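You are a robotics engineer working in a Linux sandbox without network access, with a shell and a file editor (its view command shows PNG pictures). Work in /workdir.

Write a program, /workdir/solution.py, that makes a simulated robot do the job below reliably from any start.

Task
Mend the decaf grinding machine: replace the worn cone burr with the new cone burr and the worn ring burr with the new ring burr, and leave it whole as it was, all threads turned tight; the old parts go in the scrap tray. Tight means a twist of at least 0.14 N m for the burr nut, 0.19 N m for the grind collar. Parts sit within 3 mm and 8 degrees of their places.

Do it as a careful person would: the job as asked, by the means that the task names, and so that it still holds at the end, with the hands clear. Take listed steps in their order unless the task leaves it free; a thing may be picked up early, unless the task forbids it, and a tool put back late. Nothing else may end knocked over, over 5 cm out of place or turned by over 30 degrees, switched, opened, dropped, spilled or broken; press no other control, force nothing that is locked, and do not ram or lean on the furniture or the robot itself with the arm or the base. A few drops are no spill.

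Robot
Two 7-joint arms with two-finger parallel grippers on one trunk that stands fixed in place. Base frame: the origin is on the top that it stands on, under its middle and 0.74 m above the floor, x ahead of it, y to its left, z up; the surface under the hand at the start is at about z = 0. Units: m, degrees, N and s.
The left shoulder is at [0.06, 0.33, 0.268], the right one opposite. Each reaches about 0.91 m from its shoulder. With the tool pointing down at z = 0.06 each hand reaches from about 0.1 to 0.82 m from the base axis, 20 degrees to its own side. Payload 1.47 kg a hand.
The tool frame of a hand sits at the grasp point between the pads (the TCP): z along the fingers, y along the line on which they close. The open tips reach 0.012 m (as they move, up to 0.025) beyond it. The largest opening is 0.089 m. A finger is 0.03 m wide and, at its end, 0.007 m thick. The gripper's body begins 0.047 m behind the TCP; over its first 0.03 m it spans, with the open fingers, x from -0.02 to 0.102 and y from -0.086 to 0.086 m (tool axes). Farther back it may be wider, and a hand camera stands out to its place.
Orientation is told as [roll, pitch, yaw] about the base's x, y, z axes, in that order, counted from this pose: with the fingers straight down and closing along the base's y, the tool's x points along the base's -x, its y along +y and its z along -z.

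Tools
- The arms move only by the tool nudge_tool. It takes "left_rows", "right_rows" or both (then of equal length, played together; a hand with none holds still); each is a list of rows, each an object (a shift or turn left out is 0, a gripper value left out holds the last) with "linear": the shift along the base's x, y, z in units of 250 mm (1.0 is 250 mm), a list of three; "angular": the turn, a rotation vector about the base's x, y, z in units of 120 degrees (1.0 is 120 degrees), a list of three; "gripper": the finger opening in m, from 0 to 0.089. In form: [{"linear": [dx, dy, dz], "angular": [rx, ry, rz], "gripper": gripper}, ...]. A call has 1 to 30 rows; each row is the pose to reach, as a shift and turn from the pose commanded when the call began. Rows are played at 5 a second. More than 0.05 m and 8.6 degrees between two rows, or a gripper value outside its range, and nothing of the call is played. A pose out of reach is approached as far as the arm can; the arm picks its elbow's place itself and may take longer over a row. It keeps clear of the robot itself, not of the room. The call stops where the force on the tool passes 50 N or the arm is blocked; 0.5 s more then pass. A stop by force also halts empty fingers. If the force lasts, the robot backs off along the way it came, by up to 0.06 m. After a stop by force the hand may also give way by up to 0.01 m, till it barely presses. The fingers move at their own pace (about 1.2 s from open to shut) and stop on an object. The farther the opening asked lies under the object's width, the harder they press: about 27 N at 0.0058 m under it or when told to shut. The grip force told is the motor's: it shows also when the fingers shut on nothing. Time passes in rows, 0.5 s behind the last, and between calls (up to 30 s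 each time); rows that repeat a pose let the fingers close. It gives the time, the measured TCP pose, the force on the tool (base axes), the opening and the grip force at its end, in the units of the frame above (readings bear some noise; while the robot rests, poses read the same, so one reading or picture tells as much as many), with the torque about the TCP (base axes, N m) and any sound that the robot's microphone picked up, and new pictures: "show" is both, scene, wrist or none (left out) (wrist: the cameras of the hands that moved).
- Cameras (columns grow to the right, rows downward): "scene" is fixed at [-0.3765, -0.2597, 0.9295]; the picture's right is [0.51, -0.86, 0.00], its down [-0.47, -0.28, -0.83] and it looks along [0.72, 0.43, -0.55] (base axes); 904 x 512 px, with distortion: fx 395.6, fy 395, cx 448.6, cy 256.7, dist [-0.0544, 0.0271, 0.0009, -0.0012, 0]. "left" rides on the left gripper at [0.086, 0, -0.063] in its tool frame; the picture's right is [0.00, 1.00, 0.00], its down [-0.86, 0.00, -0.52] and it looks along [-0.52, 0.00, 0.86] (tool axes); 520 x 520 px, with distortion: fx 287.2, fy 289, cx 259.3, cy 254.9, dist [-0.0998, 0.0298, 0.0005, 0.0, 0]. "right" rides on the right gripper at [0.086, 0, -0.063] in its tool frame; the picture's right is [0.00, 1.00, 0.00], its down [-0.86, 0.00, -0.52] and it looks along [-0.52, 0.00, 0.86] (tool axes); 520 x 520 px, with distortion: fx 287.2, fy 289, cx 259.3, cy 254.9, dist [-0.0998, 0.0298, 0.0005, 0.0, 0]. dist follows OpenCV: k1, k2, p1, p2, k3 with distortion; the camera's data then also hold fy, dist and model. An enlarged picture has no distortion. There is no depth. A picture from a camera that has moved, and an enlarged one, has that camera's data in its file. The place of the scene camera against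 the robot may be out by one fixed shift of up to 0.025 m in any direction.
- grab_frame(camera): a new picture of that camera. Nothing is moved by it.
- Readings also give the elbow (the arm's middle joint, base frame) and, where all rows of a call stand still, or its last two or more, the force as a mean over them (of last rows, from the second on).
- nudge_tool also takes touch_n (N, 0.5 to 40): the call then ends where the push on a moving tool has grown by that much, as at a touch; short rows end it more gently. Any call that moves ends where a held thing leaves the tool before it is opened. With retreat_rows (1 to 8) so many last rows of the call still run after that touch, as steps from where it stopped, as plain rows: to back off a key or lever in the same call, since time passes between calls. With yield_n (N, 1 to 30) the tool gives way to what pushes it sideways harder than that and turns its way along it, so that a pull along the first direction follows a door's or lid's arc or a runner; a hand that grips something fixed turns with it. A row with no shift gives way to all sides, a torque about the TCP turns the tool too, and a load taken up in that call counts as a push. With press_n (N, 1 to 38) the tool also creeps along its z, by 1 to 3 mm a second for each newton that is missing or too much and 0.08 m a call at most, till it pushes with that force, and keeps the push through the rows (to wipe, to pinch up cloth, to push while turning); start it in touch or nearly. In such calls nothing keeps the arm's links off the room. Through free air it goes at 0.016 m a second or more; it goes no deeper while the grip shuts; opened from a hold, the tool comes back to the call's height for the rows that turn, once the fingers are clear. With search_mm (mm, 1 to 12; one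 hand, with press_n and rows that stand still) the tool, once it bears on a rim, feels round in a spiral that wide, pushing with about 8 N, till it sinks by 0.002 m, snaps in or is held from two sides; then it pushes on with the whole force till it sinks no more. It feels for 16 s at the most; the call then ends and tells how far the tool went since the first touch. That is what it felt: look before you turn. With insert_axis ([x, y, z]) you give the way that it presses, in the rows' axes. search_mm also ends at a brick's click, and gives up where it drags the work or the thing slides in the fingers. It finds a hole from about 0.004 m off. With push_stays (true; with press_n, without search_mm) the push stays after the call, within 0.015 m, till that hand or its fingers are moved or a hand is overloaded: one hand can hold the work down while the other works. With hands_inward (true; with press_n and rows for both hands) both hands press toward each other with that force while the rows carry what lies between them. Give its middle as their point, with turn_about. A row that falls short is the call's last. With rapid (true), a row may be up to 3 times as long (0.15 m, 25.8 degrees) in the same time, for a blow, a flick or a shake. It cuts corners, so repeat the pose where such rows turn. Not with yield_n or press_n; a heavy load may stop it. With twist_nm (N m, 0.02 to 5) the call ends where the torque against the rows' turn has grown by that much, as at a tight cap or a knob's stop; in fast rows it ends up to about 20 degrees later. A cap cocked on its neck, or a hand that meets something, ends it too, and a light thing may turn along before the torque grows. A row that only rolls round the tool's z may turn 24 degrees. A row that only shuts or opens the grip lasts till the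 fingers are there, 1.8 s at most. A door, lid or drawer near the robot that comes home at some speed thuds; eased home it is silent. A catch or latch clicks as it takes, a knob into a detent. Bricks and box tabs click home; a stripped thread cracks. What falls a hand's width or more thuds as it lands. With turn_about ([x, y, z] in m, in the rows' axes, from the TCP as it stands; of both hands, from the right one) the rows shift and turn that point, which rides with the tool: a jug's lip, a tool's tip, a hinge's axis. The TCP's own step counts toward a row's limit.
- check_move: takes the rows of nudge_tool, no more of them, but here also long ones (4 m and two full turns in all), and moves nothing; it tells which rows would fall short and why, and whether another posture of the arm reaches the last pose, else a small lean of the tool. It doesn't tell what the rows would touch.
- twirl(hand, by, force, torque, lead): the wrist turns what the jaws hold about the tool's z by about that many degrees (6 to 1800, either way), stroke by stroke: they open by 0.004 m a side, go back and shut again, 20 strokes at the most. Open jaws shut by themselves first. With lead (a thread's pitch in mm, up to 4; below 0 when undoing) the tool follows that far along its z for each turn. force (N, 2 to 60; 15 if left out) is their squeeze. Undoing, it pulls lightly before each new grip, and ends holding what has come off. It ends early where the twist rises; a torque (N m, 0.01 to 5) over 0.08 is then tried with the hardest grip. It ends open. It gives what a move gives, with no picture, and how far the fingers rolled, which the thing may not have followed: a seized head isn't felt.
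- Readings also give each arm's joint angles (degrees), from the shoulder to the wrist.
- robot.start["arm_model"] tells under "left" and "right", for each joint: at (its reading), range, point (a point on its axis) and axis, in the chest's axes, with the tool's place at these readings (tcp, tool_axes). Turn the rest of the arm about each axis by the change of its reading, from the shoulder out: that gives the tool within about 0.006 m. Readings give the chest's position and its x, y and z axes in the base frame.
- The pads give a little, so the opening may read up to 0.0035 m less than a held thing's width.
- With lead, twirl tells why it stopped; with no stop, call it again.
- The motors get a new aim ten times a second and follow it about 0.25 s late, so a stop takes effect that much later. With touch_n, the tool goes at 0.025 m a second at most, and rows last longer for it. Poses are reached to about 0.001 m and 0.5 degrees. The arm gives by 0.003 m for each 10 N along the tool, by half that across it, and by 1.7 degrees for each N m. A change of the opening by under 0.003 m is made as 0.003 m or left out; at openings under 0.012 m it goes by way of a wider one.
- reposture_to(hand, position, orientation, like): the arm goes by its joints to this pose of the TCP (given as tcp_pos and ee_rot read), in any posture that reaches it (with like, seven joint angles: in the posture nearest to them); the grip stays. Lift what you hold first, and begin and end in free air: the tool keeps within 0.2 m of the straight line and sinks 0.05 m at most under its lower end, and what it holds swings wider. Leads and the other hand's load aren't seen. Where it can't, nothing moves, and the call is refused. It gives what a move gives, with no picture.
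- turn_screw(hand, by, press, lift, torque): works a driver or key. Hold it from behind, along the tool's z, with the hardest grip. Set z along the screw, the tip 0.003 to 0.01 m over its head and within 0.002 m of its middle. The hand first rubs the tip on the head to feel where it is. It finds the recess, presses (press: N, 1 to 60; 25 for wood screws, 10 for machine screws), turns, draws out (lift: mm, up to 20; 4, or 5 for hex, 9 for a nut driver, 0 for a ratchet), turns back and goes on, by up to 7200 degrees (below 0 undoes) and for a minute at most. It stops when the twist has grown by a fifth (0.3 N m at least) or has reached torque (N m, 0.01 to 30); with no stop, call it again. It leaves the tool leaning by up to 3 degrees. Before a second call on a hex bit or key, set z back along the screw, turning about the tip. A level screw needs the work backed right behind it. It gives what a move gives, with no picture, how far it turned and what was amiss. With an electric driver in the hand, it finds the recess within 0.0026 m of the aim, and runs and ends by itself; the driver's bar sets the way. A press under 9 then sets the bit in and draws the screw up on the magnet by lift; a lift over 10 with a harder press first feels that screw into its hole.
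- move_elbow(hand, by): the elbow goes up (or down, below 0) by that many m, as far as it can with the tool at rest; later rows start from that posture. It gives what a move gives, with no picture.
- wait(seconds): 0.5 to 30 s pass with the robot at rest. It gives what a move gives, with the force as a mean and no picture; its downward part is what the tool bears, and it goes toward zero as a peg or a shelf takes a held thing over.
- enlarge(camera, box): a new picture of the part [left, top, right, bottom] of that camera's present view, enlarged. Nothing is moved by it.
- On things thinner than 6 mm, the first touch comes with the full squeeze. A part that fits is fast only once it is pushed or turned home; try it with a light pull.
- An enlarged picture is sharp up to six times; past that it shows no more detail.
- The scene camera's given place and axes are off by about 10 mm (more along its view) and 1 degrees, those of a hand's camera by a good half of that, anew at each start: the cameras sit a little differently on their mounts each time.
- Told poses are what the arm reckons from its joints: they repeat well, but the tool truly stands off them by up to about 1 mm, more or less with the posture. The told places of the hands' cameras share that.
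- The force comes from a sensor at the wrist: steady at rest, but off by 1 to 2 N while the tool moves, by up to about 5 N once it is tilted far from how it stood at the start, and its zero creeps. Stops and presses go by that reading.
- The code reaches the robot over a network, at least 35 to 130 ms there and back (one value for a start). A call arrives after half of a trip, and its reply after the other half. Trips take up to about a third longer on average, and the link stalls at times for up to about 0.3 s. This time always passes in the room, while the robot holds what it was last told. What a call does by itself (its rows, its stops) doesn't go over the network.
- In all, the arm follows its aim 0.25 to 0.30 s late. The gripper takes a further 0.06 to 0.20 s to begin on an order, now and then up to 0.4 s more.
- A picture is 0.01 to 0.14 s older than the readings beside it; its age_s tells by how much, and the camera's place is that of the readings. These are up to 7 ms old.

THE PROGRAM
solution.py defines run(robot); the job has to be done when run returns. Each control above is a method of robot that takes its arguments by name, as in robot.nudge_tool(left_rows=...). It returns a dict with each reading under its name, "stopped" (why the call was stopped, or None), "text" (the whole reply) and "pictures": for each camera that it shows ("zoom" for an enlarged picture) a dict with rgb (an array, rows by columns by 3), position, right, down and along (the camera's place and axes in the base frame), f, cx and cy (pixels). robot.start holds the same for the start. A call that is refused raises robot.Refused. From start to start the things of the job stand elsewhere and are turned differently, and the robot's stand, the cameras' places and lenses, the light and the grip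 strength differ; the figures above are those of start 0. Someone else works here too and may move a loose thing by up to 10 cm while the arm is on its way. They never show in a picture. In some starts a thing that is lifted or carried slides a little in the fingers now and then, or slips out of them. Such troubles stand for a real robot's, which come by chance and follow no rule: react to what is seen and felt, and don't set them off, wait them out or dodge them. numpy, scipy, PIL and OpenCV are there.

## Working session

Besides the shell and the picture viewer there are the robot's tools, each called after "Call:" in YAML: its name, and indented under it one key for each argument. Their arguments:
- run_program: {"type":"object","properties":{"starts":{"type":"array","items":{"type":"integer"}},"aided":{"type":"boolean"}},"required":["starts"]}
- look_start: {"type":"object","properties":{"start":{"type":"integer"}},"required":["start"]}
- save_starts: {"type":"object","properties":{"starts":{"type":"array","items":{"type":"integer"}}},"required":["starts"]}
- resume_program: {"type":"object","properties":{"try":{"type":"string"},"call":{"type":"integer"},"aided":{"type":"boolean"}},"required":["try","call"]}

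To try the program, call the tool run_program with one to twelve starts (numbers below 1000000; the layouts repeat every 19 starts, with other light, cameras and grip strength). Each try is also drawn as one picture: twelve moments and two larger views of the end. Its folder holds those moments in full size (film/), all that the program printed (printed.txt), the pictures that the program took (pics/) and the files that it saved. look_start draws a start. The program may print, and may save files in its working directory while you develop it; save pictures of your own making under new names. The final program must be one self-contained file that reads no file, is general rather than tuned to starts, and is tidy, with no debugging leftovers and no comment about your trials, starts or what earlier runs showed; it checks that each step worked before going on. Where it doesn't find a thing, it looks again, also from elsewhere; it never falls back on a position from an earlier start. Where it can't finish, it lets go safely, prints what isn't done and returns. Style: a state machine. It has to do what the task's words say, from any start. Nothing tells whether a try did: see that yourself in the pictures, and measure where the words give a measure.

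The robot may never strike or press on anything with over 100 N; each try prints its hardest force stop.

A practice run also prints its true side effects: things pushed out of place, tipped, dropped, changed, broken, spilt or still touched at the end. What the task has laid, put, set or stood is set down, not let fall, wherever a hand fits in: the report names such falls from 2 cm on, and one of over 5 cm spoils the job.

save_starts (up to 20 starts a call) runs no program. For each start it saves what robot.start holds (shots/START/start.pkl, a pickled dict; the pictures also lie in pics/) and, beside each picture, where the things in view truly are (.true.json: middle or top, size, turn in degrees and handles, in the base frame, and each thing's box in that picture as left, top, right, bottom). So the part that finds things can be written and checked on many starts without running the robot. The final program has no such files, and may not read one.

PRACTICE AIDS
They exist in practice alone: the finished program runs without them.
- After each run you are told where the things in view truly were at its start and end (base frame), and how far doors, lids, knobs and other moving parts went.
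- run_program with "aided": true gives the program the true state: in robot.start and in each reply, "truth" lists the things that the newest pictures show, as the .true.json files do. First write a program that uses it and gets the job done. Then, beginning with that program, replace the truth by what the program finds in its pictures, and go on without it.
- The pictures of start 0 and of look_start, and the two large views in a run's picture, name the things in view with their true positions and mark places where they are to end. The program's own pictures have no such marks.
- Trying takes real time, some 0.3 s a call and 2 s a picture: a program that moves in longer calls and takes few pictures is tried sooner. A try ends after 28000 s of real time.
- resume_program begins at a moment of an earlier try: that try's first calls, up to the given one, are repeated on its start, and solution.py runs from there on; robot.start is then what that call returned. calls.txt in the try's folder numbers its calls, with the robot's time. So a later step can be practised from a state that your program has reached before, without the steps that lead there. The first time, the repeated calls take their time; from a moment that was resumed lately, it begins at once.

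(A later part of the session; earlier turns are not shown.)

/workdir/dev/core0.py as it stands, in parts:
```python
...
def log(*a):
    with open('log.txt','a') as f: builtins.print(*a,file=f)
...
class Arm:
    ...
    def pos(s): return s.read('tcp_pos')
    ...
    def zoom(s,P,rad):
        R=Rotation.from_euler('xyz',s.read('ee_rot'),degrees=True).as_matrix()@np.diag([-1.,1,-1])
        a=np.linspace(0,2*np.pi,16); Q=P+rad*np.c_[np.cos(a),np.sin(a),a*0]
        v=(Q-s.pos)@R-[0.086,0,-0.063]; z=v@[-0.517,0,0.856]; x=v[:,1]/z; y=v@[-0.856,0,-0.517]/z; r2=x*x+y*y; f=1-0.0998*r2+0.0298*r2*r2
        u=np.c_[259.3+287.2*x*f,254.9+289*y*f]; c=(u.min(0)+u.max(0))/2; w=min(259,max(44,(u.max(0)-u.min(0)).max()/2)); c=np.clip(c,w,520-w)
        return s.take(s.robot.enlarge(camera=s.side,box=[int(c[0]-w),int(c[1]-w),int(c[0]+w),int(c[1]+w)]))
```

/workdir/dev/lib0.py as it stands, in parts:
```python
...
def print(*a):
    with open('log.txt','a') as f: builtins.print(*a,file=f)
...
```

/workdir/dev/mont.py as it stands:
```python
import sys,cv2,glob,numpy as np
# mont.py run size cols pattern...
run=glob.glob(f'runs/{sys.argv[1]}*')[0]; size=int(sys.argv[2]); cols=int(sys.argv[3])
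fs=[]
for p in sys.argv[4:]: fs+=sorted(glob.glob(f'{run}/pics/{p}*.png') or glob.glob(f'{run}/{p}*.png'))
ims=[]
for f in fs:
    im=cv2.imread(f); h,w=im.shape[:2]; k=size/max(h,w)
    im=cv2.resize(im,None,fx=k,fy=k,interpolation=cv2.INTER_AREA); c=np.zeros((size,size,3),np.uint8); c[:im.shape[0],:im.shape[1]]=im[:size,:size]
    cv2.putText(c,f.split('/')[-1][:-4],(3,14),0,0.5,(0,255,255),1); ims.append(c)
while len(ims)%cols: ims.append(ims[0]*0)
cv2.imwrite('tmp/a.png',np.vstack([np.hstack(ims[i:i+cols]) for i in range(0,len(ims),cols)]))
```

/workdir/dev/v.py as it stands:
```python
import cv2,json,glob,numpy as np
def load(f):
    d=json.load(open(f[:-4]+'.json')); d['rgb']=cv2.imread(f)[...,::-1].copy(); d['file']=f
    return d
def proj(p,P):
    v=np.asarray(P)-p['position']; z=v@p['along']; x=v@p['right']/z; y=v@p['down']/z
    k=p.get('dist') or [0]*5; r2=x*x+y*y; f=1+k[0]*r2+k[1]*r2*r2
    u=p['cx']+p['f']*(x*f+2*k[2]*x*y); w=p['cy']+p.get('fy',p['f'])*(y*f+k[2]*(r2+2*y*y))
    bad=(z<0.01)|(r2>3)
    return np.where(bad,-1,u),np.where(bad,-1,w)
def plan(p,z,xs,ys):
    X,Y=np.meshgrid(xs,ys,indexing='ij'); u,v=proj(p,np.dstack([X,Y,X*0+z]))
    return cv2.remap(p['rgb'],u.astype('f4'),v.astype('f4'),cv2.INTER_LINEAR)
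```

Call:
run_program:
  starts: [7,10,11,12,13,14]
  aided: true

```text
start 7: the program ran to its end; ended at 112 s after 87 calls; force stops 0; side effects: none; picture: runs/019_start7/film.png
truly, at the start (base frame, m): decaf grinder middle [0.264, 0.095, 0.087], turned -106.0 degrees; new cone burr middle [0.251, 0.358, 0.018], turned -90.0 degrees; new ring burr middle [0.251, 0.29, 0.017], turned -90.0 degrees; dose hopper middle [0.285, 0.089, 0.197], turned -106.0 degrees; hopper lid middle [0.285, 0.089, 0.233], turned -106.0 degrees; catch cup middle [0.222, 0.107, 0.042], turned -106.0 degrees; grind collar middle [0.285, 0.089, 0.161], turned -106.0 degrees; burr scrap tray top [0.254, -0.374, 0.006], turned -98.0 degrees; burr change leaflet middle [0.543, -0.126, 0.293], turned -90.0 degrees; cupping bowl middle [0.73, 0.065, 0.191], turned -90.0 degrees
truly, at the end (base frame, m): decaf grinder middle [0.264, 0.095, 0.087], turned -106.0 degrees; new cone burr middle [0.251, 0.358, 0.018], turned -90.0 degrees; new ring burr middle [0.251, 0.29, 0.017], turned -90.0 degrees; dose hopper middle [0.285, 0.089, 0.197], turned -106.0 degrees; hopper lid middle [0.285, 0.089, 0.233], turned -106.0 degrees; catch cup middle [0.222, 0.107, 0.042], turned -106.0 degrees; grind collar middle [0.285, 0.089, 0.161], turned -106.0 degrees; burr scrap tray top [0.254, -0.374, 0.006], turned -98.0 degrees; spares tray middle [0.251, 0.32, 0.008], turned -90.0 degrees; orange t-shirt middle [0.263, 0.554, 0.036], its own corners (two of the hem, then the upper outer ends) [[0.208, 0.472, 0.006], [0.2, 0.638, 0.013], [0.237, 0.605, 0.015], [0.259, 0.523, 0.005]], the middle of its top edge [0.272, 0.614, 0.009], 19% lying open; laundry basket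 middle [0.256, 0.548, 0.023], turned -90.0 degrees; scrap tray middle [0.254, -0.374, 0.013], turned -98.0 degrees; red napkin middle [0.214, -0.583, 0.018], its own corners [[0.147, -0.5, 0.005], [0.126, -0.66, 0.005], [0.306, -0.644, 0.005], [0.274, -0.499, 0.005]], 33% lying open; linen basket middle [0.216, -0.585, 0.018], turned -90.0 degrees

start 10: the program ran to its end; ended at 119 s after 100 calls; force stops 0; side effects: none; picture: runs/019_start10/film.png
truly, at the start (base frame, m): decaf grinder middle [0.218, -0.076, 0.087], turned -124.0 degrees; new cone burr middle [0.251, 0.358, 0.018], turned -90.0 degrees; new ring burr middle [0.251, 0.29, 0.017], turned -90.0 degrees; dose hopper middle [0.236, -0.088, 0.197], turned -124.0 degrees; hopper lid middle [0.236, -0.088, 0.233], turned -124.0 degrees; catch cup middle [0.181, -0.051, 0.042], turned -124.0 degrees; grind collar middle [0.236, -0.088, 0.161], turned -124.0 degrees; burr scrap tray top [0.255, -0.376, 0.006], turned -97.0 degrees; burr change leaflet middle [0.548, -0.092, 0.293], turned -93.0 degrees
truly, at the end (base frame, m): decaf grinder middle [0.218, -0.076, 0.087], turned -124.0 degrees; new cone burr middle [0.251, 0.358, 0.018], turned -90.0 degrees; new ring burr middle [0.251, 0.29, 0.017], turned -90.0 degrees; dose hopper middle [0.236, -0.088, 0.197], turned -124.0 degrees; hopper lid middle [0.236, -0.088, 0.233], turned -124.0 degrees; catch cup middle [0.181, -0.051, 0.042], turned -124.0 degrees; grind collar middle [0.236, -0.088, 0.161], turned -124.0 degrees; burr scrap tray top [0.255, -0.376, 0.006], turned -97.0 degrees; spares tray middle [0.251, 0.32, 0.008], turned -90.0 degrees; orange t-shirt middle [0.263, 0.554, 0.036], its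 own corners (two of the hem, then the upper outer ends) [[0.208, 0.472, 0.006], [0.2, 0.638, 0.013], [0.237, 0.605, 0.015], [0.259, 0.523, 0.005]], the middle of its top edge [0.272, 0.614, 0.009], 19% lying open; laundry basket middle [0.256, 0.548, 0.023], turned -90.0 degrees; scrap tray middle [0.255, -0.376, 0.013], turned -97.0 degrees; red napkin middle [0.214, -0.583, 0.018], its own corners [[0.147, -0.5, 0.005], [0.126, -0.66, 0.005], [0.306, -0.644, 0.005], [0.274, -0.499, 0.005]], 33% lying open; linen basket middle [0.216, -0.585, 0.018], turned -90.0 degrees

start 11: the program ran to its end; ended at 122 s after 97 calls; force stops 0; side effects: none; picture: runs/019_start11/film.png
truly, at the start (base frame, m): decaf grinder middle [0.131, 0.134, 0.087], turned -111.0 degrees; new cone burr middle [0.301, 0.408, 0.018], turned -90.0 degrees; new ring burr middle [0.301, 0.34, 0.017], turned -90.0 degrees; dose hopper middle [0.151, 0.126, 0.197], turned -111.0 degrees; hopper lid middle [0.151, 0.126, 0.233], turned -111.0 degrees; catch cup middle [0.09, 0.15, 0.042], turned -111.0 degrees; grind collar middle [0.151, 0.126, 0.161], turned -111.0 degrees; burr scrap tray top [0.301, -0.287, 0.006], turned -95.0 degrees; burr change leaflet middle [0.598, -0.107, 0.293], turned -89.0 degrees; orange t-shirt middle [0.313, 0.604, 0.036], its own corners (two of the hem, then the upper outer ends) [[0.258, 0.522, 0.006], [0.249, 0.688, 0.013], [0.286, 0.655, 0.015], [0.309, 0.573, 0.005]], the middle of its top edge [0.322, 0.664, 0.009], 19% lying open; spares tray middle [0.301, 0.37, 0.008], turned -90.0 degrees; laundry basket middle [0.306, 0.598, 0.023], turned -90.0 degrees
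truly, at the end (base frame, m): decaf grinder middle [0.131, 0.134, 0.087], turned -111.0 degrees; new cone burr middle [0.301, 0.408, 0.018], turned -90.0 degrees; new ring burr middle [0.301, 0.34, 0.017], turned -90.0 degrees; dose hopper middle [0.151, 0.126, 0.197], turned -111.0 degrees; hopper lid middle [0.151, 0.126, 0.233], turned -111.0 degrees; catch cup middle [0.09, 0.15, 0.042], turned -111.0 degrees; grind collar middle [0.151, 0.126, 0.161], turned -111.0 degrees; burr scrap tray top [0.301, -0.287, 0.006], turned -95.0 degrees; spares tray middle [0.301, 0.37, 0.008], turned -90.0 degrees; orange t-shirt middle [0.313, 0.604, 0.036], its own corners (two of the hem, then the upper outer ends) [[0.258, 0.522, 0.006], [0.249, 0.688, 0.013], [0.286, 0.655, 0.015], [0.309, 0.573, 0.005]], the middle of its top edge [0.322, 0.664, 0.009], 19% lying open; laundry basket middle [0.306, 0.598, 0.023], turned -90.0 degrees; red napkin middle [0.264, -0.533, 0.018], its own corners [[0.197, -0.449, 0.005], [0.176, -0.61, 0.005], [0.356, -0.593, 0.005], [0.324, -0.449, 0.005]], 33% lying open; linen basket middle [0.266, -0.535, 0.018], turned -90.0 degrees

start 12: the program ran to its end; ended at 105 s after 87 calls; force stops 0; side effects: none; picture: runs/019_start12/film.png
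truly, at the start (base frame, m): decaf grinder middle [0.283, 0.23, 0.087], turned -87.0 degrees; new cone burr middle [0.301, 0.458, 0.018], turned -90.0 degrees; new ring burr middle [0.301, 0.39, 0.017], turned -90.0 degrees; dose hopper middle [0.305, 0.231, 0.197], turned -87.0 degrees; hopper lid middle [0.305, 0.23, 0.233], turned -87.0 degrees; catch cup middle [0.239, 0.228, 0.042], turned -87.0 degrees; grind collar middle [0.305, 0.231, 0.161], turned -87.0 degrees; burr scrap tray top [0.304, -0.224, 0.006], turned -96.0 degrees; burr change leaflet middle [0.572, 0.007, 0.293], turned -94.0 degrees; probe thermometer middle [0.749, -0.357, 0.169], turned -100.0 degrees
truly, at the end (base frame, m): decaf grinder middle [0.283, 0.23, 0.087], turned -87.0 degrees; new cone burr middle [0.301, 0.458, 0.018], turned -90.0 degrees; new ring burr middle [0.301, 0.39, 0.017], turned -90.0 degrees; dose hopper middle [0.305, 0.231, 0.197], turned -87.0 degrees; hopper lid middle [0.305, 0.23, 0.233], turned -87.0 degrees; catch cup middle [0.239, 0.228, 0.042], turned -87.0 degrees; grind collar middle [0.305, 0.231, 0.161], turned -87.0 degrees; spares tray middle [0.301, 0.42, 0.008], turned -90.0 degrees; orange t-shirt middle [0.313, 0.654, 0.036], its own corners (two of the hem, then the upper outer ends) [[0.258, 0.572, 0.006], [0.25, 0.738, 0.013], [0.287, 0.705, 0.015], [0.309, 0.623, 0.005]], the middle of its top edge [0.322, 0.714, 0.009], 19% lying open; laundry basket middle [0.306, 0.648, 0.023], turned -90.0 degrees; red napkin middle [0.264, -0.483, 0.018], its own corners [[0.197, -0.4, 0.005], [0.176, -0.56, 0.005], [0.356, -0.544, 0.005], [0.324, -0.399, 0.005]], 33% lying open; linen basket middle [0.266, -0.485, 0.018], turned -90.0 degrees

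start 13: the program ran to its end; ended at 119 s after 100 calls; force stops 0; side effects: none; picture: runs/019_start13/film.png
truly, at the start (base frame, m): decaf grinder middle [0.149, -0.046, 0.087], turned -95.0 degrees; new cone burr middle [0.301, 0.408, 0.018], turned -90.0 degrees; new ring burr middle [0.301, 0.34, 0.017], turned -90.0 degrees; dose hopper middle [0.171, -0.048, 0.197], turned -95.0 degrees; hopper lid middle [0.171, -0.048, 0.233], turned -95.0 degrees; catch cup middle [0.105, -0.042, 0.042], turned -95.0 degrees; grind collar middle [0.171, -0.048, 0.161], turned -95.0 degrees; burr scrap tray top [0.301, -0.31, 0.006], turned -90.0 degrees; burr change leaflet middle [0.553, -0.123, 0.293], turned -89.0 degrees
truly, at the end (base frame, m): decaf grinder middle [0.149, -0.046, 0.087], turned -95.0 degrees; new cone burr middle [0.301, 0.408, 0.018], turned -90.0 degrees; new ring burr middle [0.301, 0.34, 0.017], turned -90.0 degrees; dose hopper middle [0.171, -0.048, 0.197], turned -95.0 degrees; hopper lid middle [0.171, -0.048, 0.233], turned -95.0 degrees; catch cup middle [0.105, -0.042, 0.042], turned -95.0 degrees; grind collar middle [0.171, -0.048, 0.161], turned -95.0 degrees; burr scrap tray top [0.301, -0.31, 0.006], turned -90.0 degrees; spares tray middle [0.301, 0.37, 0.008], turned -90.0 degrees; orange t-shirt middle [0.313, 0.604, 0.036], its own corners (two of the hem, then the upper outer ends) [[0.258, 0.522, 0.006], [0.249, 0.688, 0.013], [0.286, 0.655, 0.015], [0.309, 0.573, 0.005]], the middle of its top edge [0.322, 0.664, 0.009], 19% lying open; laundry basket middle [0.306, 0.598, 0.023], turned -90.0 degrees; red napkin middle [0.264, -0.533, 0.018], its own corners [[0.197, -0.449, 0.005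], [0.176, -0.61, 0.005], [0.356, -0.593, 0.005], [0.324, -0.449, 0.005]], 33% lying open; linen basket middle [0.266, -0.535, 0.018], turned -90.0 degrees; scrap tray middle [0.301, -0.31, 0.013], turned -90.0 degrees

start 14: the program ran to its end; ended at 119 s after 97 calls; force stops 0; side effects: none; picture: runs/019_start14/film.png
truly, at the start (base frame, m): decaf grinder middle [0.2, 0.039, 0.087], turned -140.0 degrees; new cone burr middle [0.254, 0.36, 0.018], turned -90.0 degrees; new ring burr middle [0.253, 0.292, 0.017], turned -90.0 degrees; dose hopper middle [0.214, 0.022, 0.197], turned -140.0 degrees; hopper lid middle [0.214, 0.022, 0.233], turned -140.0 degrees; catch cup middle [0.171, 0.073, 0.042], turned -140.0 degrees; grind collar middle [0.214, 0.022, 0.161], turned -140.0 degrees; burr scrap tray top [0.254, -0.323, 0.006], turned -91.0 degrees; burr change leaflet middle [0.523, -0.245, 0.293], turned -92.0 degrees
truly, at the end (base frame, m): decaf grinder middle [0.2, 0.039, 0.087], turned -140.0 degrees; new cone burr middle [0.254, 0.36, 0.018], turned -90.0 degrees; new ring burr middle [0.253, 0.292, 0.017], turned -90.0 degrees; dose hopper middle [0.214, 0.022, 0.197], turned -140.0 degrees; hopper lid middle [0.214, 0.022, 0.233], turned -140.0 degrees; catch cup middle [0.171, 0.073, 0.042], turned -140.0 degrees; grind collar middle [0.214, 0.022, 0.161], turned -140.0 degrees; burr scrap tray top [0.254, -0.323, 0.006], turned -91.0 degrees; spares tray middle [0.253, 0.322, 0.008], turned -90.0 degrees; orange t-shirt middle [0.263, 0.554, 0.036], its own corners (two of the hem, then the upper outer ends) [[0.208, 0.472, 0.006], [0.2, 0.638, 0.013], [0.237, 0.605, 0.015], [0.259, 0.523, 0.005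]], the middle of its top edge [0.272, 0.614, 0.009], 19% lying open; laundry basket middle [0.256, 0.548, 0.023], turned -90.0 degrees; burr change leaflet middle [0.523, -0.245, 0.293], turned -92.0 degrees; red napkin middle [0.214, -0.583, 0.018], its own corners [[0.147, -0.5, 0.005], [0.126, -0.66, 0.005], [0.306, -0.644, 0.005], [0.274, -0.499, 0.005]], 33% lying open; linen basket middle [0.216, -0.585, 0.018], turned -90.0 degrees; scrap tray middle [0.254, -0.323, 0.013], turned -91.0 degrees
```

```bash
cd /workdir; cut -c1-170 runs/019_start11/log.txt | head -48; grep -h -v '[0-9]$' runs/019_start*/log.txt | grep -v '^axis\|^new' | cut -c1-260 | head; python3 dev/mont.py 019_start11 200 8 0*zoom
```

```text
3  r d=[ -25.3 -109.2    2.2] -90 err=[-0.1 -0.4  0. ] [0.  0.1] -0.0
6  r d=[ -25.2 -108.9    2.2] -90 err=[ 0.1 -0.2 -0.3] [-0.2 -0.2] -0.1
9  l d=[ -21.2 -111.    22. ] -90 err=[ 0.  -0.   0.3] [0.1 0.1] -0.2
12  l d=[ -21.2 -110.9   21.7] -90 err=[ 0.6  0.  -0.2] [0.2 0. ] 0.0
axis [0.151 0.126]
14  l d=[-50.6 250.  -59.8] 0 err=[-0.7  0.6 -0.5] [-0.2  0. ] 0.0
18 cal r d=[-183.7  402.9   10.3] -41 err=[0.2 0.2 0.3] [ 0.2 -0.1] -0.0
19 cal r d=[  -0.2   -0.2 -130.3] 0 err=[-0.5 -0.3  0. ] [0.  0.2] 0.2
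22 cal r d=[  -2.  -110.2    0. ] 80 err=[ 0.6  0.1 -0.2] [0. 0.] 0.1
23 cal r d=[-3.8 35.8  0.2] -0 err=[-0.5  0.2  0.6] [ 0.1 -0.1] -0.0
26 cal r d=[128.8 -25.8  -0.6] 80 err=[ 0.1 -0.2 -0.7] [-0.3  0.2] -0.2
27 cal r d=[-16.8 -31.7   0.7] 0 err=[ 0.3 -0.3  0.4] [0.5 0.1] -0.1
30 cal r d=[ 39.9 103.3  -0.4] 80 err=[-0.5  0.7 -0.1] [-0.5 -0.2] 0.2
32 cal r d=[  0.5  -0.7 130.1] -0 err=[ 0.3  0.3 -0.2] [0.2 0.2] -0.0
35 cal r d=[ -98.6 -112.2    0.2] -120 err=[-0.2 -0.6 -0.1] [ 0.  -0.2] -0.5
37 cal r d=[-72.4  45.6   0.1] 1 err=[-0.2  0.3  0.7] [ 0.  -0.2] 0.2
38 cal r d=[157.1 -31.6  -0.7] -0 err=[ 0.6 -0.4 -0.5] [-0.2  0. ] 0.3
40 cal r d=[ -68.1   71.  -129.5] -0 err=[-0.6  0.2 -0.1] [0.2 0.1] 0.3
41 fix r d=[ 0.6 -0.2  0.1] -0 err=[-0.2  0.  -0.1] [0.2 0.1] -0.2
42 fix r d=[0.2 0.  0.1] 0 err=[ 1.  -0.2  0. ] [-0.3  0. ] -0.2
43 cal r d=[ -1.    0.2 -70. ] 0 err=[-0.9  0.6  0.2] [0. 0.] 0.3
44 fix r d=[ 0.9 -0.6 -0.2] -0 err=[ 0.3 -0.6 -0.1] [0. 0.] 0.1
45 fix r d=[-0.3  0.6  0.1] -0 err=[ 0.6  0.2 -0.1] [0. 0.] -0.4
46  r d=[ -0.6  -0.2 110.1] 0 err=[ 0.1 -0.4  0.3] [0.  0.1] 0.0
51  r d=[  68.9 -575.6   19.7] 0 err=[-0.1  1.1  0.8] [ 0.  -0.2] 0.1
54  l d=[   8.6 -191.8   35.2] -93 err=[ 0.2 -1.2  0.2] [-0.1 -0.3] 0.1
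57 cal l d=[   8.4 -190.5   35.1] -93 err=[-0.1  0.2  0.7] [0.2 0.1] -0.0
58 cal l d=[ 1.000e-01 -2.000e-01 -1.307e+02] 0 err=[ 0.3  0.6 -0.5] [-0.2  0.1] 0.2
61 cal l d=[-62.2  91.    0.5] 80 err=[-0.1 -0.7  0.4] [ 0.1 -0.1] -0.0
62 cal l d=[ 23.5 -26.8  -0.4] 0 err=[ 0.   0.3 -0.1] [ 0.2 -0.3] 0.1
65 cal l d=[-1.195e+02 -5.360e+01  1.000e-01] 80 err=[ 0.1  0.5 -0.5] [-0.4  0.4] -0.0
66 cal l d=[-4.9 35.2  0.5] 0 err=[-0.3 -0.3 -0.3] [0.3 0.3] -0.1
69 cal l d=[  27.1 -106.9    0.3] 80 err=[ 0.1 -0.1  0.5] [-0.4 -0.2] 0.1
70 cal l d=[-1.000e-01  1.000e-01  1.295e+02] -0 err=[0.4 0.6 0.5] [ 0.2 -0.3] 0.1
74 cal l d=[ 15.1 147.5  -0.5] -120 err=[ 0.3  0.1 -0.3] [0.1 0.5] 0.3
76 cal l d=[84.9  5.1  0.3] -0 err=[ 0.1 -0.6 -0.1] [ 0.1 -0.2] -0.2
78 cal l d=[-1.462e+02 -6.450e+01  1.000e-01] 0 err=[-1.1 -0.4  0.4] [-0.2 -0.1] -0.2
79 cal l d=[  97.   -18.2 -130.4] 0 err=[ 0.   0.5 -0.6] [ 0.  -0.3] 0.3
80 fix l d=[ 0.  -0.5  0.6] -0 err=[0.7 0.1 0.5] [0.2 0.6] 0.3
81 fix l d=[-0.7 -0.1 -0.5] -0 err=[-0.8 -0.1 -0.9] [-0.1 -0.1] -0.2
82 cal l d=[  0.8   0.1 -69.1] 0 err=[ 0.5 -0.1  0.7] [-0.1 -0.2] -0.2
83 fix l d=[-0.5  0.1 -0.7] 0 err=[0.5 0.  0.3] [-0.1 -0.1] 0.3
84 fix l d=[-0.5  0.  -0.3] -0 err=[-0.9  0.  -0.9] [-0.1 -0.1] 0.3
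85  l d=[  0.9   0.  110.9] 0 err=[0.4 0.5 0.8] [0.2 0.4] -0.5
new ring burr [0.301 0.34 ]
88  l d=[ 149.6  299.5 -100.8] -24 err=[ 0.4 -0.4 -0.5] [ 0.  -0.2] 0.3
89  l d=[  -0.4    0.4 -149.5] -0 err=[-0.1 -0.6  0.1] [ 0.2 -0.1] 0.2
91  l d=[  0.    0.  149.9] 0 err=[-0.2  0.2  0.6] [-0.2  0.2] -0.4
91  l d=[   0.     0.  -149.7] 0 err=[ 0.4  0.  75. ] [ 0.1 -0.2] 0.0 left hand out of reach, approached as far as the arm can: row 3 (row 3: the arm would meet the robot's body; short by 0.037 m and 0.0 degrees)
111  l d=[-4.000e-01  1.000e-01 -1.499e+02] -0 err=[ 0.  -0.3 72.9] [-0.2  0.1] 0.1 left hand out of reach, approached as far as the arm can: row 3 (row 3: the arm would meet the robot's body; short by 0.036 m and 0.0 degrees)
17 cal r d=[-16.2 519.4   9.6] -53 err=[   3.6 -138.9   -4.7] [ 0.1 -0.1] 14.2 right hand out of reach, approached as far as the arm can: row 10 (row 10: the arm is stretched; short by 0.019 m and 2.0 degrees)
18 cal r d=[  -3.6  138.9 -125.3] -14 err=[  2.1 -95.   82.7] [-0.1  0.3] 9.9 right hand out of reach, approached as far as the arm can: row 2 (row 2: the arm is stretched; short by 0.013 m and 1.0 degrees)
28 cal r d=[60.8 91.7 -0.2] 80 err=[-16.  -23.9  -1.4] [0.  0.1] -19.9 right hand out of reach, approached as far as the arm can: row 9 (row 9: the arm is stretched; short by 0.008 m and 6.0 degrees)
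29 cal r d=[ 16.   23.9 131.4] 20 err=[ -16.5  -23.8 -130.3] [ 0.  -0.3] -20.0 right hand out of reach, approached as far as the arm can: row 1 (row 1: the arm is stretched; short by 0.033 m and 5.0 degrees)
33 cal r d=[-61.6  59.9  -0.2] 0 err=[ 57.5 -57.6  -1. ] [0. 0.] 0.1 right hand out of reach, approached as far as the arm can: row 1 (row 1: the arm is stretched; short by 0.024 m and 0.0 degrees)
34 cal r d=[89.  -6.6  1. ] -0 err=[-80.5   4.5  -2.1] [0.  0.1] 0.1 right hand out of reach, approached as far as the arm can: row 1 (row 1: the arm is stretched; short by 0.021 m and 0.0 degrees)
43  r d=[  0.7   0.9 111.1] 0 err=[  0.1  -0.1 -12.1] [-0.1  0. ] 0.1 right hand out of reach, approached as far as the arm can: row 3 (row 3: the arm is stretched; short by 0.013 m and 0.0 degrees)
94  l d=[   0.3    0.4 -150.2] 0 err=[ 0.3  0.  64.7] [0.2 0.1] -0.2 left hand out of reach, approached as far as the arm can: row 3 (row 3: the arm would meet the robot's body; short by 0.027 m and 0.0 degrees)
```

View /workdir/tmp/a.png

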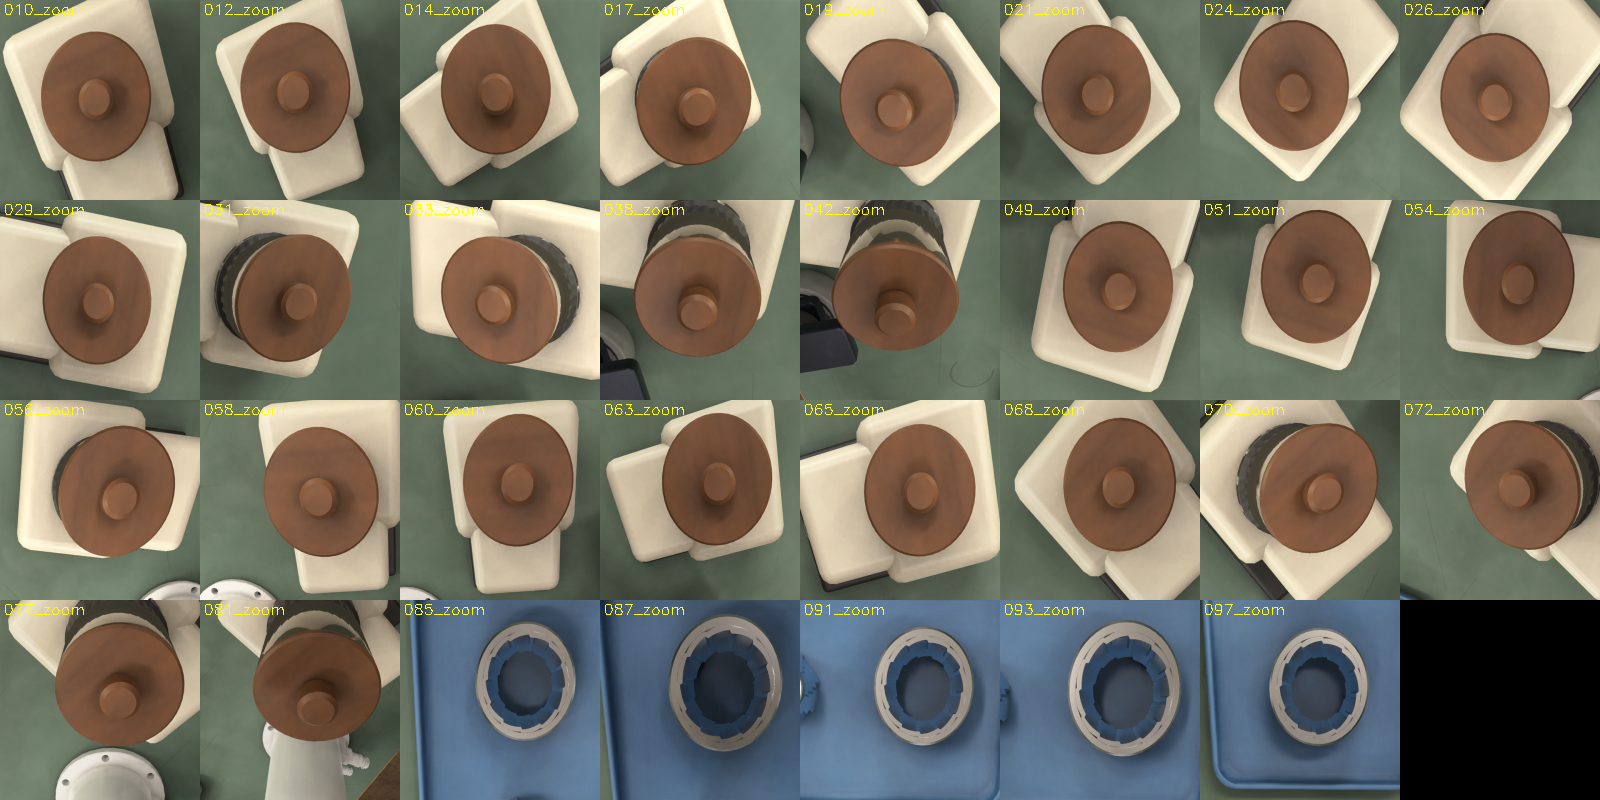

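```bash
cd /workdir; python3 - <<'E'
import sys; sys.path.insert(0,'/workdir/dev')
from v import *
fs=sorted(glob.glob('runs/019_start11/pics/*zoom.png'))
print(json.load(open(fs[1][:-4]+'.json')))
ims=[cv2.imread(fs[i]) for i in (1,12,27,-1)]
fs=sorted(glob.glob('runs/019_start13/pics/*zoom.png'))
ims+=[cv2.imread(fs[i]) for i in (1,12,27,-1)]
cv2.imwrite('tmp/a.png',cv2.resize(np.vstack([np.hstack(ims[:4]),np.hstack(ims[4:])]),None,fx=0.75,fy=0.75,interpolation=cv2.INTER_AREA))
E
```

```text
{'position': [0.1509, 0.1255, 0.424], 'right': [-0.658, -0.753, -0.0008], 'down': [-0.647, 0.5647, 0.5122], 'along': [-0.3852, 0.3377, -0.8588], 'f': 770.0, 'cx': 262.1, 'cy': 731.7, 'age_s': 0.044}
```

View /workdir/tmp/a.png

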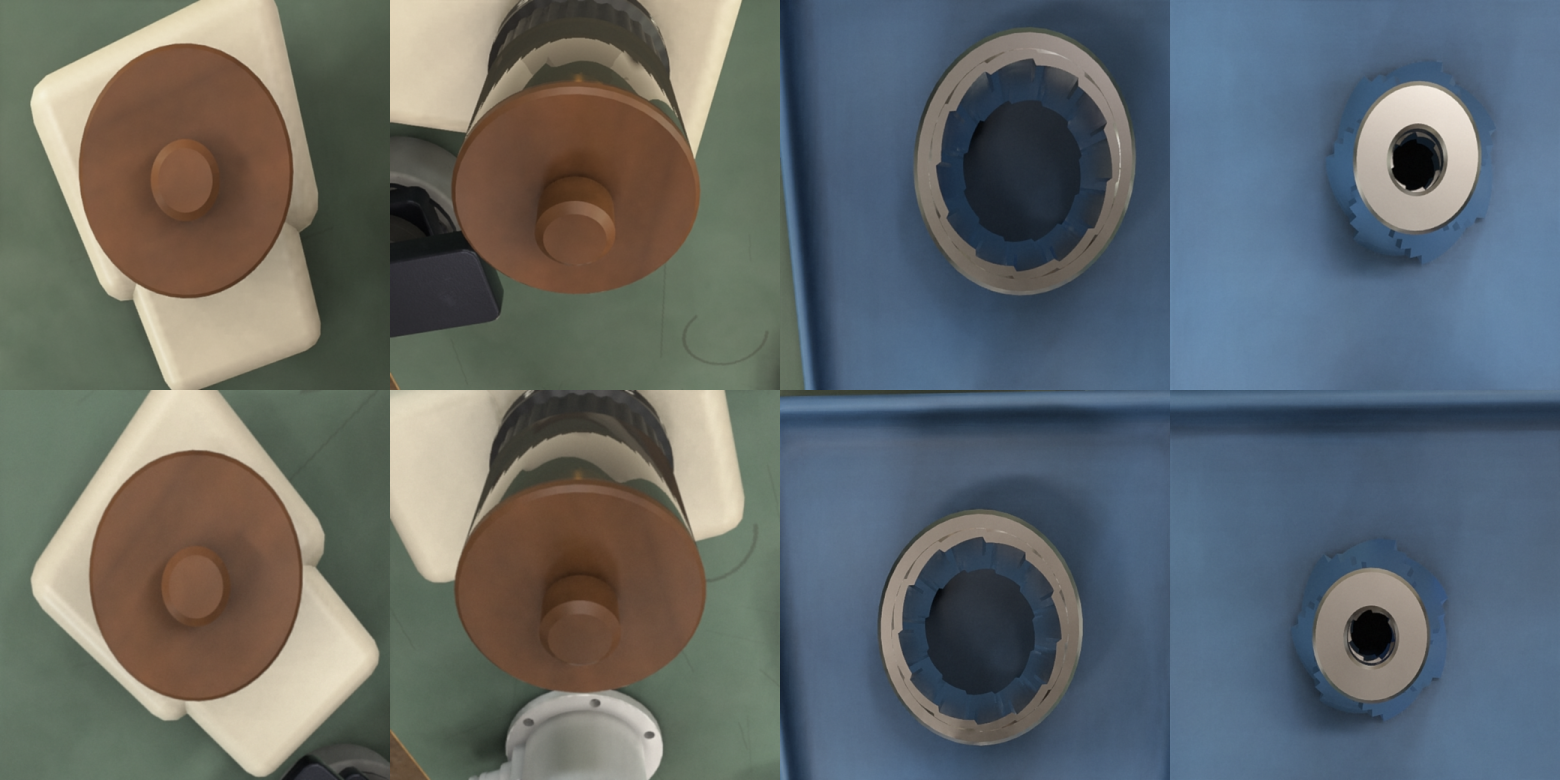

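```bash
cd /workdir; cat > dev/c1.py <<'E'
import sys; sys.path.insert(0,'/workdir/dev')
import cv2,json,glob,numpy as np
from v import load
from scipy.spatial.transform import Rotation
from scipy.optimize import least_squares
class View:
    def __init__(s,pic,mount=np.zeros(9)):
        s.pic=pic; ax=np.array([pic['right'],pic['down'],pic['along']]).T
        s.pos=np.array(pic['position'])+ax@mount[:3]; s.axes=ax@Rotation.from_rotvec(mount[3:6]).as_matrix()
        s.k=pic.get('dist') or [0]*5; s.m=mount
    def project(s,P):
        v=(np.asarray(P)-s.pos)@s.axes; z=v[...,2]; x=v[...,0]/z; y=v[...,1]/z; r2=x*x+y*y; g=1+s.k[0]*r2+s.k[1]*r2*r2; p=s.pic
        return np.stack([p['cx']+p['f']*x*g,p['cy']+p.get('fy',p['f'])*y*g],-1)
    def ground(s,uv,z):
        p=s.pic; x=(uv[...,0]-p['cx'])/p['f']; y=(uv[...,1]-p['cy'])/p['f']
        m=s.m; g=1+m[6]+m[8]*(x*x+y*y); d=np.stack([x*g,y*g*(1+m[7]),x*0+1],-1)@s.axes.T
        return (s.pos+d*((z-s.pos[2])/d[...,2])[...,None])[...,:2]
    def sample(s,XY,z):
        uv=s.project(np.concatenate([XY,np.full(XY.shape[:-1]+(1,),z)],-1)).astype('f4')
        return cv2.remap(s.pic['rgb'].astype('f4'),uv[...,0],uv[...,1],cv2.INTER_LINEAR,borderMode=cv2.BORDER_REPLICATE)
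def coarse(view,r,z,near,reach,res):
    n=int((reach+r)/res)+4; g=np.arange(-n,n+1)*res; XY=np.stack(np.meshgrid(near[0]+g,near[1]+g,indexing='ij'),-1)
    im=cv2.GaussianBlur(view.sample(XY,z),(0,0),1.0)
    gx=cv2.Sobel(im,-1,0,1)/8; gy=cv2.Sobel(im,-1,1,0)/8
    e=(gx*gx+gy*gy).sum(-1)+9; c=(gx*gx-gy*gy).sum(-1)/e; s=2*(gx*gy).sum(-1)/e
    m=int(r/res)+3; i,j=np.mgrid[-m:m+1,-m:m+1]; w=np.exp(-0.5*((np.hypot(i,j)-r/res)/0.8)**2); w/=w.sum(); t=2*np.arctan2(j,i)
    sc=cv2.matchTemplate(c,(w*np.cos(t)).astype('f4'),cv2.TM_CCORR)+cv2.matchTemplate(s,(w*np.sin(t)).astype('f4'),cv2.TM_CCORR)
    a,b=np.unravel_index(sc.argmax(),sc.shape); return XY[a+m,b+m],sc[a,b]
def fine(view,r,z,c):
    a=np.linspace(0,2*np.pi,120,endpoint=False); U=np.c_[np.cos(a),np.sin(a)]
    for w in (0.002,0.001,0.0006):
        d=np.arange(-w-0.0005,w+0.0005,0.00005); prof=view.sample(c+U[:,None]*(r+d)[None,:,None],z)
        g=np.linalg.norm(np.gradient(cv2.GaussianBlur(prof,(0,0),sigmaX=2.5,sigmaY=0.3),axis=1),axis=-1); g[:,np.abs(d)>w]=0
        e=r+d[g.argmax(1)]; pts=c+U*e[:,None]
        f=least_squares(lambda x:(np.linalg.norm(pts-x[:2],axis=1)-x[2])*1000,[*c,r],loss='cauchy',f_scale=0.1,x_scale=1e-3); c,r=f.x[:2],f.x[2]
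    ok=np.abs(f.fun)<0.25
    return c,r,ok.mean(),view.project(np.c_[pts[ok],np.full(ok.sum(),z)])
if __name__=='__main__':
  for run in sorted(glob.glob('runs/019*')):
    A=np.array([float(x) for x in [l for l in open(run+'/log.txt') if l.startswith('axis')][0][6:-2].split()])
    fs=sorted(glob.glob(run+'/pics/*zoom.png'))
    for h in (0,1):
        obs=[]
        for k,f in enumerate(fs[13*h:13*h+11]):
            v=View(load(f)); c,sc=coarse(v,0.03,0.231,A,0.02,0.0006); c,r,q,uv=fine(v,0.03,0.231,c)
            if q>0.6 and np.linalg.norm(v.pos[:2]-A)<0.1: obs.append((v.pic,uv,k,sc,q))
        for name,free in (('6dof',[0,1,2,3,4,5]),('+f',[0,1,2,3,4,5,6]),('+f,a,k',list(range(9)))):
            def un(x): m=np.zeros(9); m[free]=x[3:]; return m
            def res(x):
                m=un(x); return np.concatenate([(np.linalg.norm(View(p,m).ground(uv,0.231)-x[:2],axis=1)-x[2])*1000 for p,uv,*_ in obs])
            f=least_squares(res,[*A,0.03]+[0]*len(free),x_scale=1e-3); m=un(f.x); per=[]
            for p,uv,*_ in obs:
                P=View(p,m).ground(uv,0.231); g=least_squares(lambda x:np.linalg.norm(P-x[:2],axis=1)-x[2],f.x[:3]); per.append(np.linalg.norm(g.x[:2]-f.x[:2])*1000)
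            print(run[-7:],'RL'[h],name,len(obs),'rms %.3f'%np.sqrt((f.fun**2).mean()),'A',np.round((f.x[:2]-A)*1000,1),'r %.2f'%(f.x[2]*1000),'t',np.round(m[:3]*1000,1),'w',np.round(np.degrees(m[3:6]),2),np.round(m[6:],3),'max %.2f'%max(per))
E
python3 dev/c1.py
```

```text
start10 R 6dof 11 rms 0.168 A [-0.3 -0.8] r 30.24 t [ 0.8  0.6 -9.9] w [ 0.19 -0.82  0.35] [0. 0. 0.] max 0.22
start10 R +f 11 rms 0.167 A [-0.3 -0.8] r 30.24 t [ 0.8  0.5 -9.7] w [ 0.16 -0.82  0.34] [0.001 0.    0.   ] max 0.21
start10 R +f,a,k 11 rms 0.164 A [-0.3 -0.8] r 30.24 t [ 0.8  0.6 -9.7] w [ 0.29 -0.82  0.34] [-0.001 -0.005  0.005] max 0.20
start10 L 6dof 11 rms 0.147 A [ 0.3 -1.6] r 30.15 t [ 9.3  0.6 -4.7] w [-0.37 -0.17  0.05] [0. 0. 0.] max 0.25
start10 L +f 11 rms 0.147 A [ 0.3 -1.6] r 30.15 t [ 9.3  0.6 -4.7] w [-0.36 -0.17  0.05] [-0.  0.  0.] max 0.25
start10 L +f,a,k 11 rms 0.142 A [ 0.3 -1.6] r 30.18 t [ 9.3  0.5 -4.4] w [-0.31 -0.16  0.05] [-0.001 -0.003  0.007] max 0.26
start11 R 6dof 11 rms 0.211 A [ 0.7 -0.9] r 30.08 t [2.6 4.  2.5] w [ 0.1  -0.08  0.36] [0. 0. 0.] max 0.50
start11 R +f 11 rms 0.206 A [ 0.7 -0.9] r 30.11 t [2.6 4.6 1.7] w [ 0.22 -0.09  0.36] [-0.005  0.     0.   ] max 0.47
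start11 R +f,a,k 11 rms 0.206 A [ 0.7 -0.9] r 30.10 t [2.6 4.6 1.5] w [ 0.23 -0.09  0.36] [-0.005  0.    -0.002] max 0.47
start11 L 6dof 10 rms 0.159 A [ 0.3 -0.4] r 30.02 t [-7.4  7.5  3.6] w [-0.11  0.1  -1.01] [0. 0. 0.] max 0.43
start11 L +f 10 rms 0.159 A [ 0.3 -0.4] r 30.02 t [-7.4  7.6  3.5] w [-0.07  0.1  -1.01] [-0.001  0.     0.   ] max 0.43
start11 L +f,a,k 10 rms 0.158 A [ 0.3 -0.4] r 30.02 t [-7.4  7.6  3.5] w [ 0.03  0.1  -1.03] [-0.003 -0.003  0.001] max 0.42
start12 R 6dof 8 rms 0.169 A [ 0.4 -1.1] r 30.35 t [-0.   2.2 -7. ] w [-0.51  0.05  0.72] [0. 0. 0.] max 0.31
start12 R +f 8 rms 0.167 A [ 0.3 -1. ] r 30.35 t [-0.   1.9 -6.5] w [-0.6   0.07  0.68] [0.004 0.    0.   ] max 0.31
start12 R +f,a,k 8 rms 0.162 A [ 0.3 -1.1] r 30.31 t [-0.   2.2 -7. ] w [-0.53  0.09  0.64] [ 0.003  0.    -0.005] max 0.31
start12 L 6dof 10 rms 0.183 A [-0.3 -1. ] r 30.33 t [  2.6  -5.4 -14.1] w [ 0.45 -0.02  0.26] [0. 0. 0.] max 0.39
start12 L +f 10 rms 0.178 A [-0.3 -1. ] r 30.32 t [  2.5  -6.  -13.1] w [0.31 0.01 0.25] [0.006 0.    0.   ] max 0.39
start12 L +f,a,k 10 rms 0.177 A [-0.3 -1. ] r 30.34 t [  2.5  -5.9 -13.2] w [0.4  0.02 0.24] [ 0.004 -0.003  0.005] max 0.38
start13 R 6dof 11 rms 0.156 A [-0.2  0.4] r 30.09 t [0.6 1.7 2.4] w [0.1  0.02 0.14] [0. 0. 0.] max 0.28
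start13 R +f 11 rms 0.156 A [-0.2  0.4] r 30.10 t [0.6 1.8 2.3] w [0.12 0.02 0.14] [-0.001  0.     0.   ] max 0.29
start13 R +f,a,k 11 rms 0.152 A [-0.2  0.4] r 30.13 t [0.6 1.6 2.7] w [0.07 0.02 0.14] [-0.     0.     0.004] max 0.27
start13 L 6dof 11 rms 0.170 A [0.5 0.6] r 30.22 t [  1.3  -1.2 -10.1] w [-0.44 -0.76  0.31] [0. 0. 0.] max 0.36
start13 L +f 11 rms 0.168 A [0.5 0.6] r 30.20 t [ 1.3 -1.5 -9.5] w [-0.52 -0.76  0.3 ] [0.003 0.    0.   ] max 0.34
start13 L +f,a,k 11 rms 0.155 A [0.5 0.6] r 30.25 t [ 1.3 -1.6 -9.1] w [-0.4  -0.77  0.31] [ 0.    -0.006  0.012] max 0.32
start14 R 6dof 11 rms 0.276 A [-0.2 -0.6] r 30.14 t [-2.2 -0.6 -8.8] w [ 0.88 -0.03 -0.29] [0. 0. 0.] max 0.58
start14 R +f 11 rms 0.276 A [-0.2 -0.6] r 30.13 t [-2.2 -0.7 -8.6] w [ 0.86 -0.03 -0.29] [0.001 0.    0.   ] max 0.58
start14 R +f,a,k 11 rms 0.276 A [-0.2 -0.6] r 30.13 t [-2.2 -0.7 -8.7] w [ 0.86 -0.03 -0.29] [ 0.001  0.    -0.001] max 0.58
start14 L 6dof 11 rms 0.182 A [ 0.8 -0. ] r 30.19 t [ 0.8 -4.   5.1] w [-0.12  0.14  0.18] [0. 0. 0.] max 0.30
start14 L +f 11 rms 0.179 A [ 0.8 -0. ] r 30.16 t [ 0.8 -4.3  5.8] w [-0.21  0.14  0.18] [0.004 0.    0.   ] max 0.29
start14 L +f,a,k 11 rms 0.175 A [ 0.9 -0. ] r 30.19 t [ 0.8 -4.4  6.1] w [-0.14  0.14  0.18] [ 0.002 -0.003  0.007] max 0.29
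_start7 R 6dof 5 rms 0.128 A [ 0.6 -0.5] r 30.56 t [ -1.8  18.3 -11.5] w [ 2.45 -0.23 -0.79] [0. 0. 0.] max 0.18
_start7 R +f 5 rms 0.128 A [ 0.6 -0.5] r 30.55 t [ -1.8  18.7 -10.3] w [ 2.53 -0.23 -0.8 ] [0.003 0.    0.   ] max 0.17
_start7 R +f,a,k 5 rms 0.124 A [ 0.6 -0.4] r 30.55 t [-1.5 31.9 24.6] w [ 4.88 -0.25 -0.84] [0.101 0.023 0.006] max 0.15
_start7 L 6dof 10 rms 0.254 A [1.4 0.8] r 30.32 t [ 1.9 -1.1  9.5] w [ 0.07 -0.02 -0.4 ] [0. 0. 0.] max 0.56
_start7 L +f 10 rms 0.210 A [1.4 0.8] r 30.22 t [ 1.9 -2.7 12. ] w [-0.36 -0.   -0.4 ] [0.016 0.    0.   ] max 0.47
_start7 L +f,a,k 10 rms 0.204 A [1.4 0.8] r 30.27 t [ 1.9 -2.9 12.5] w [-0.34  0.   -0.4 ] [ 0.016 -0.003  0.008] max 0.49
```

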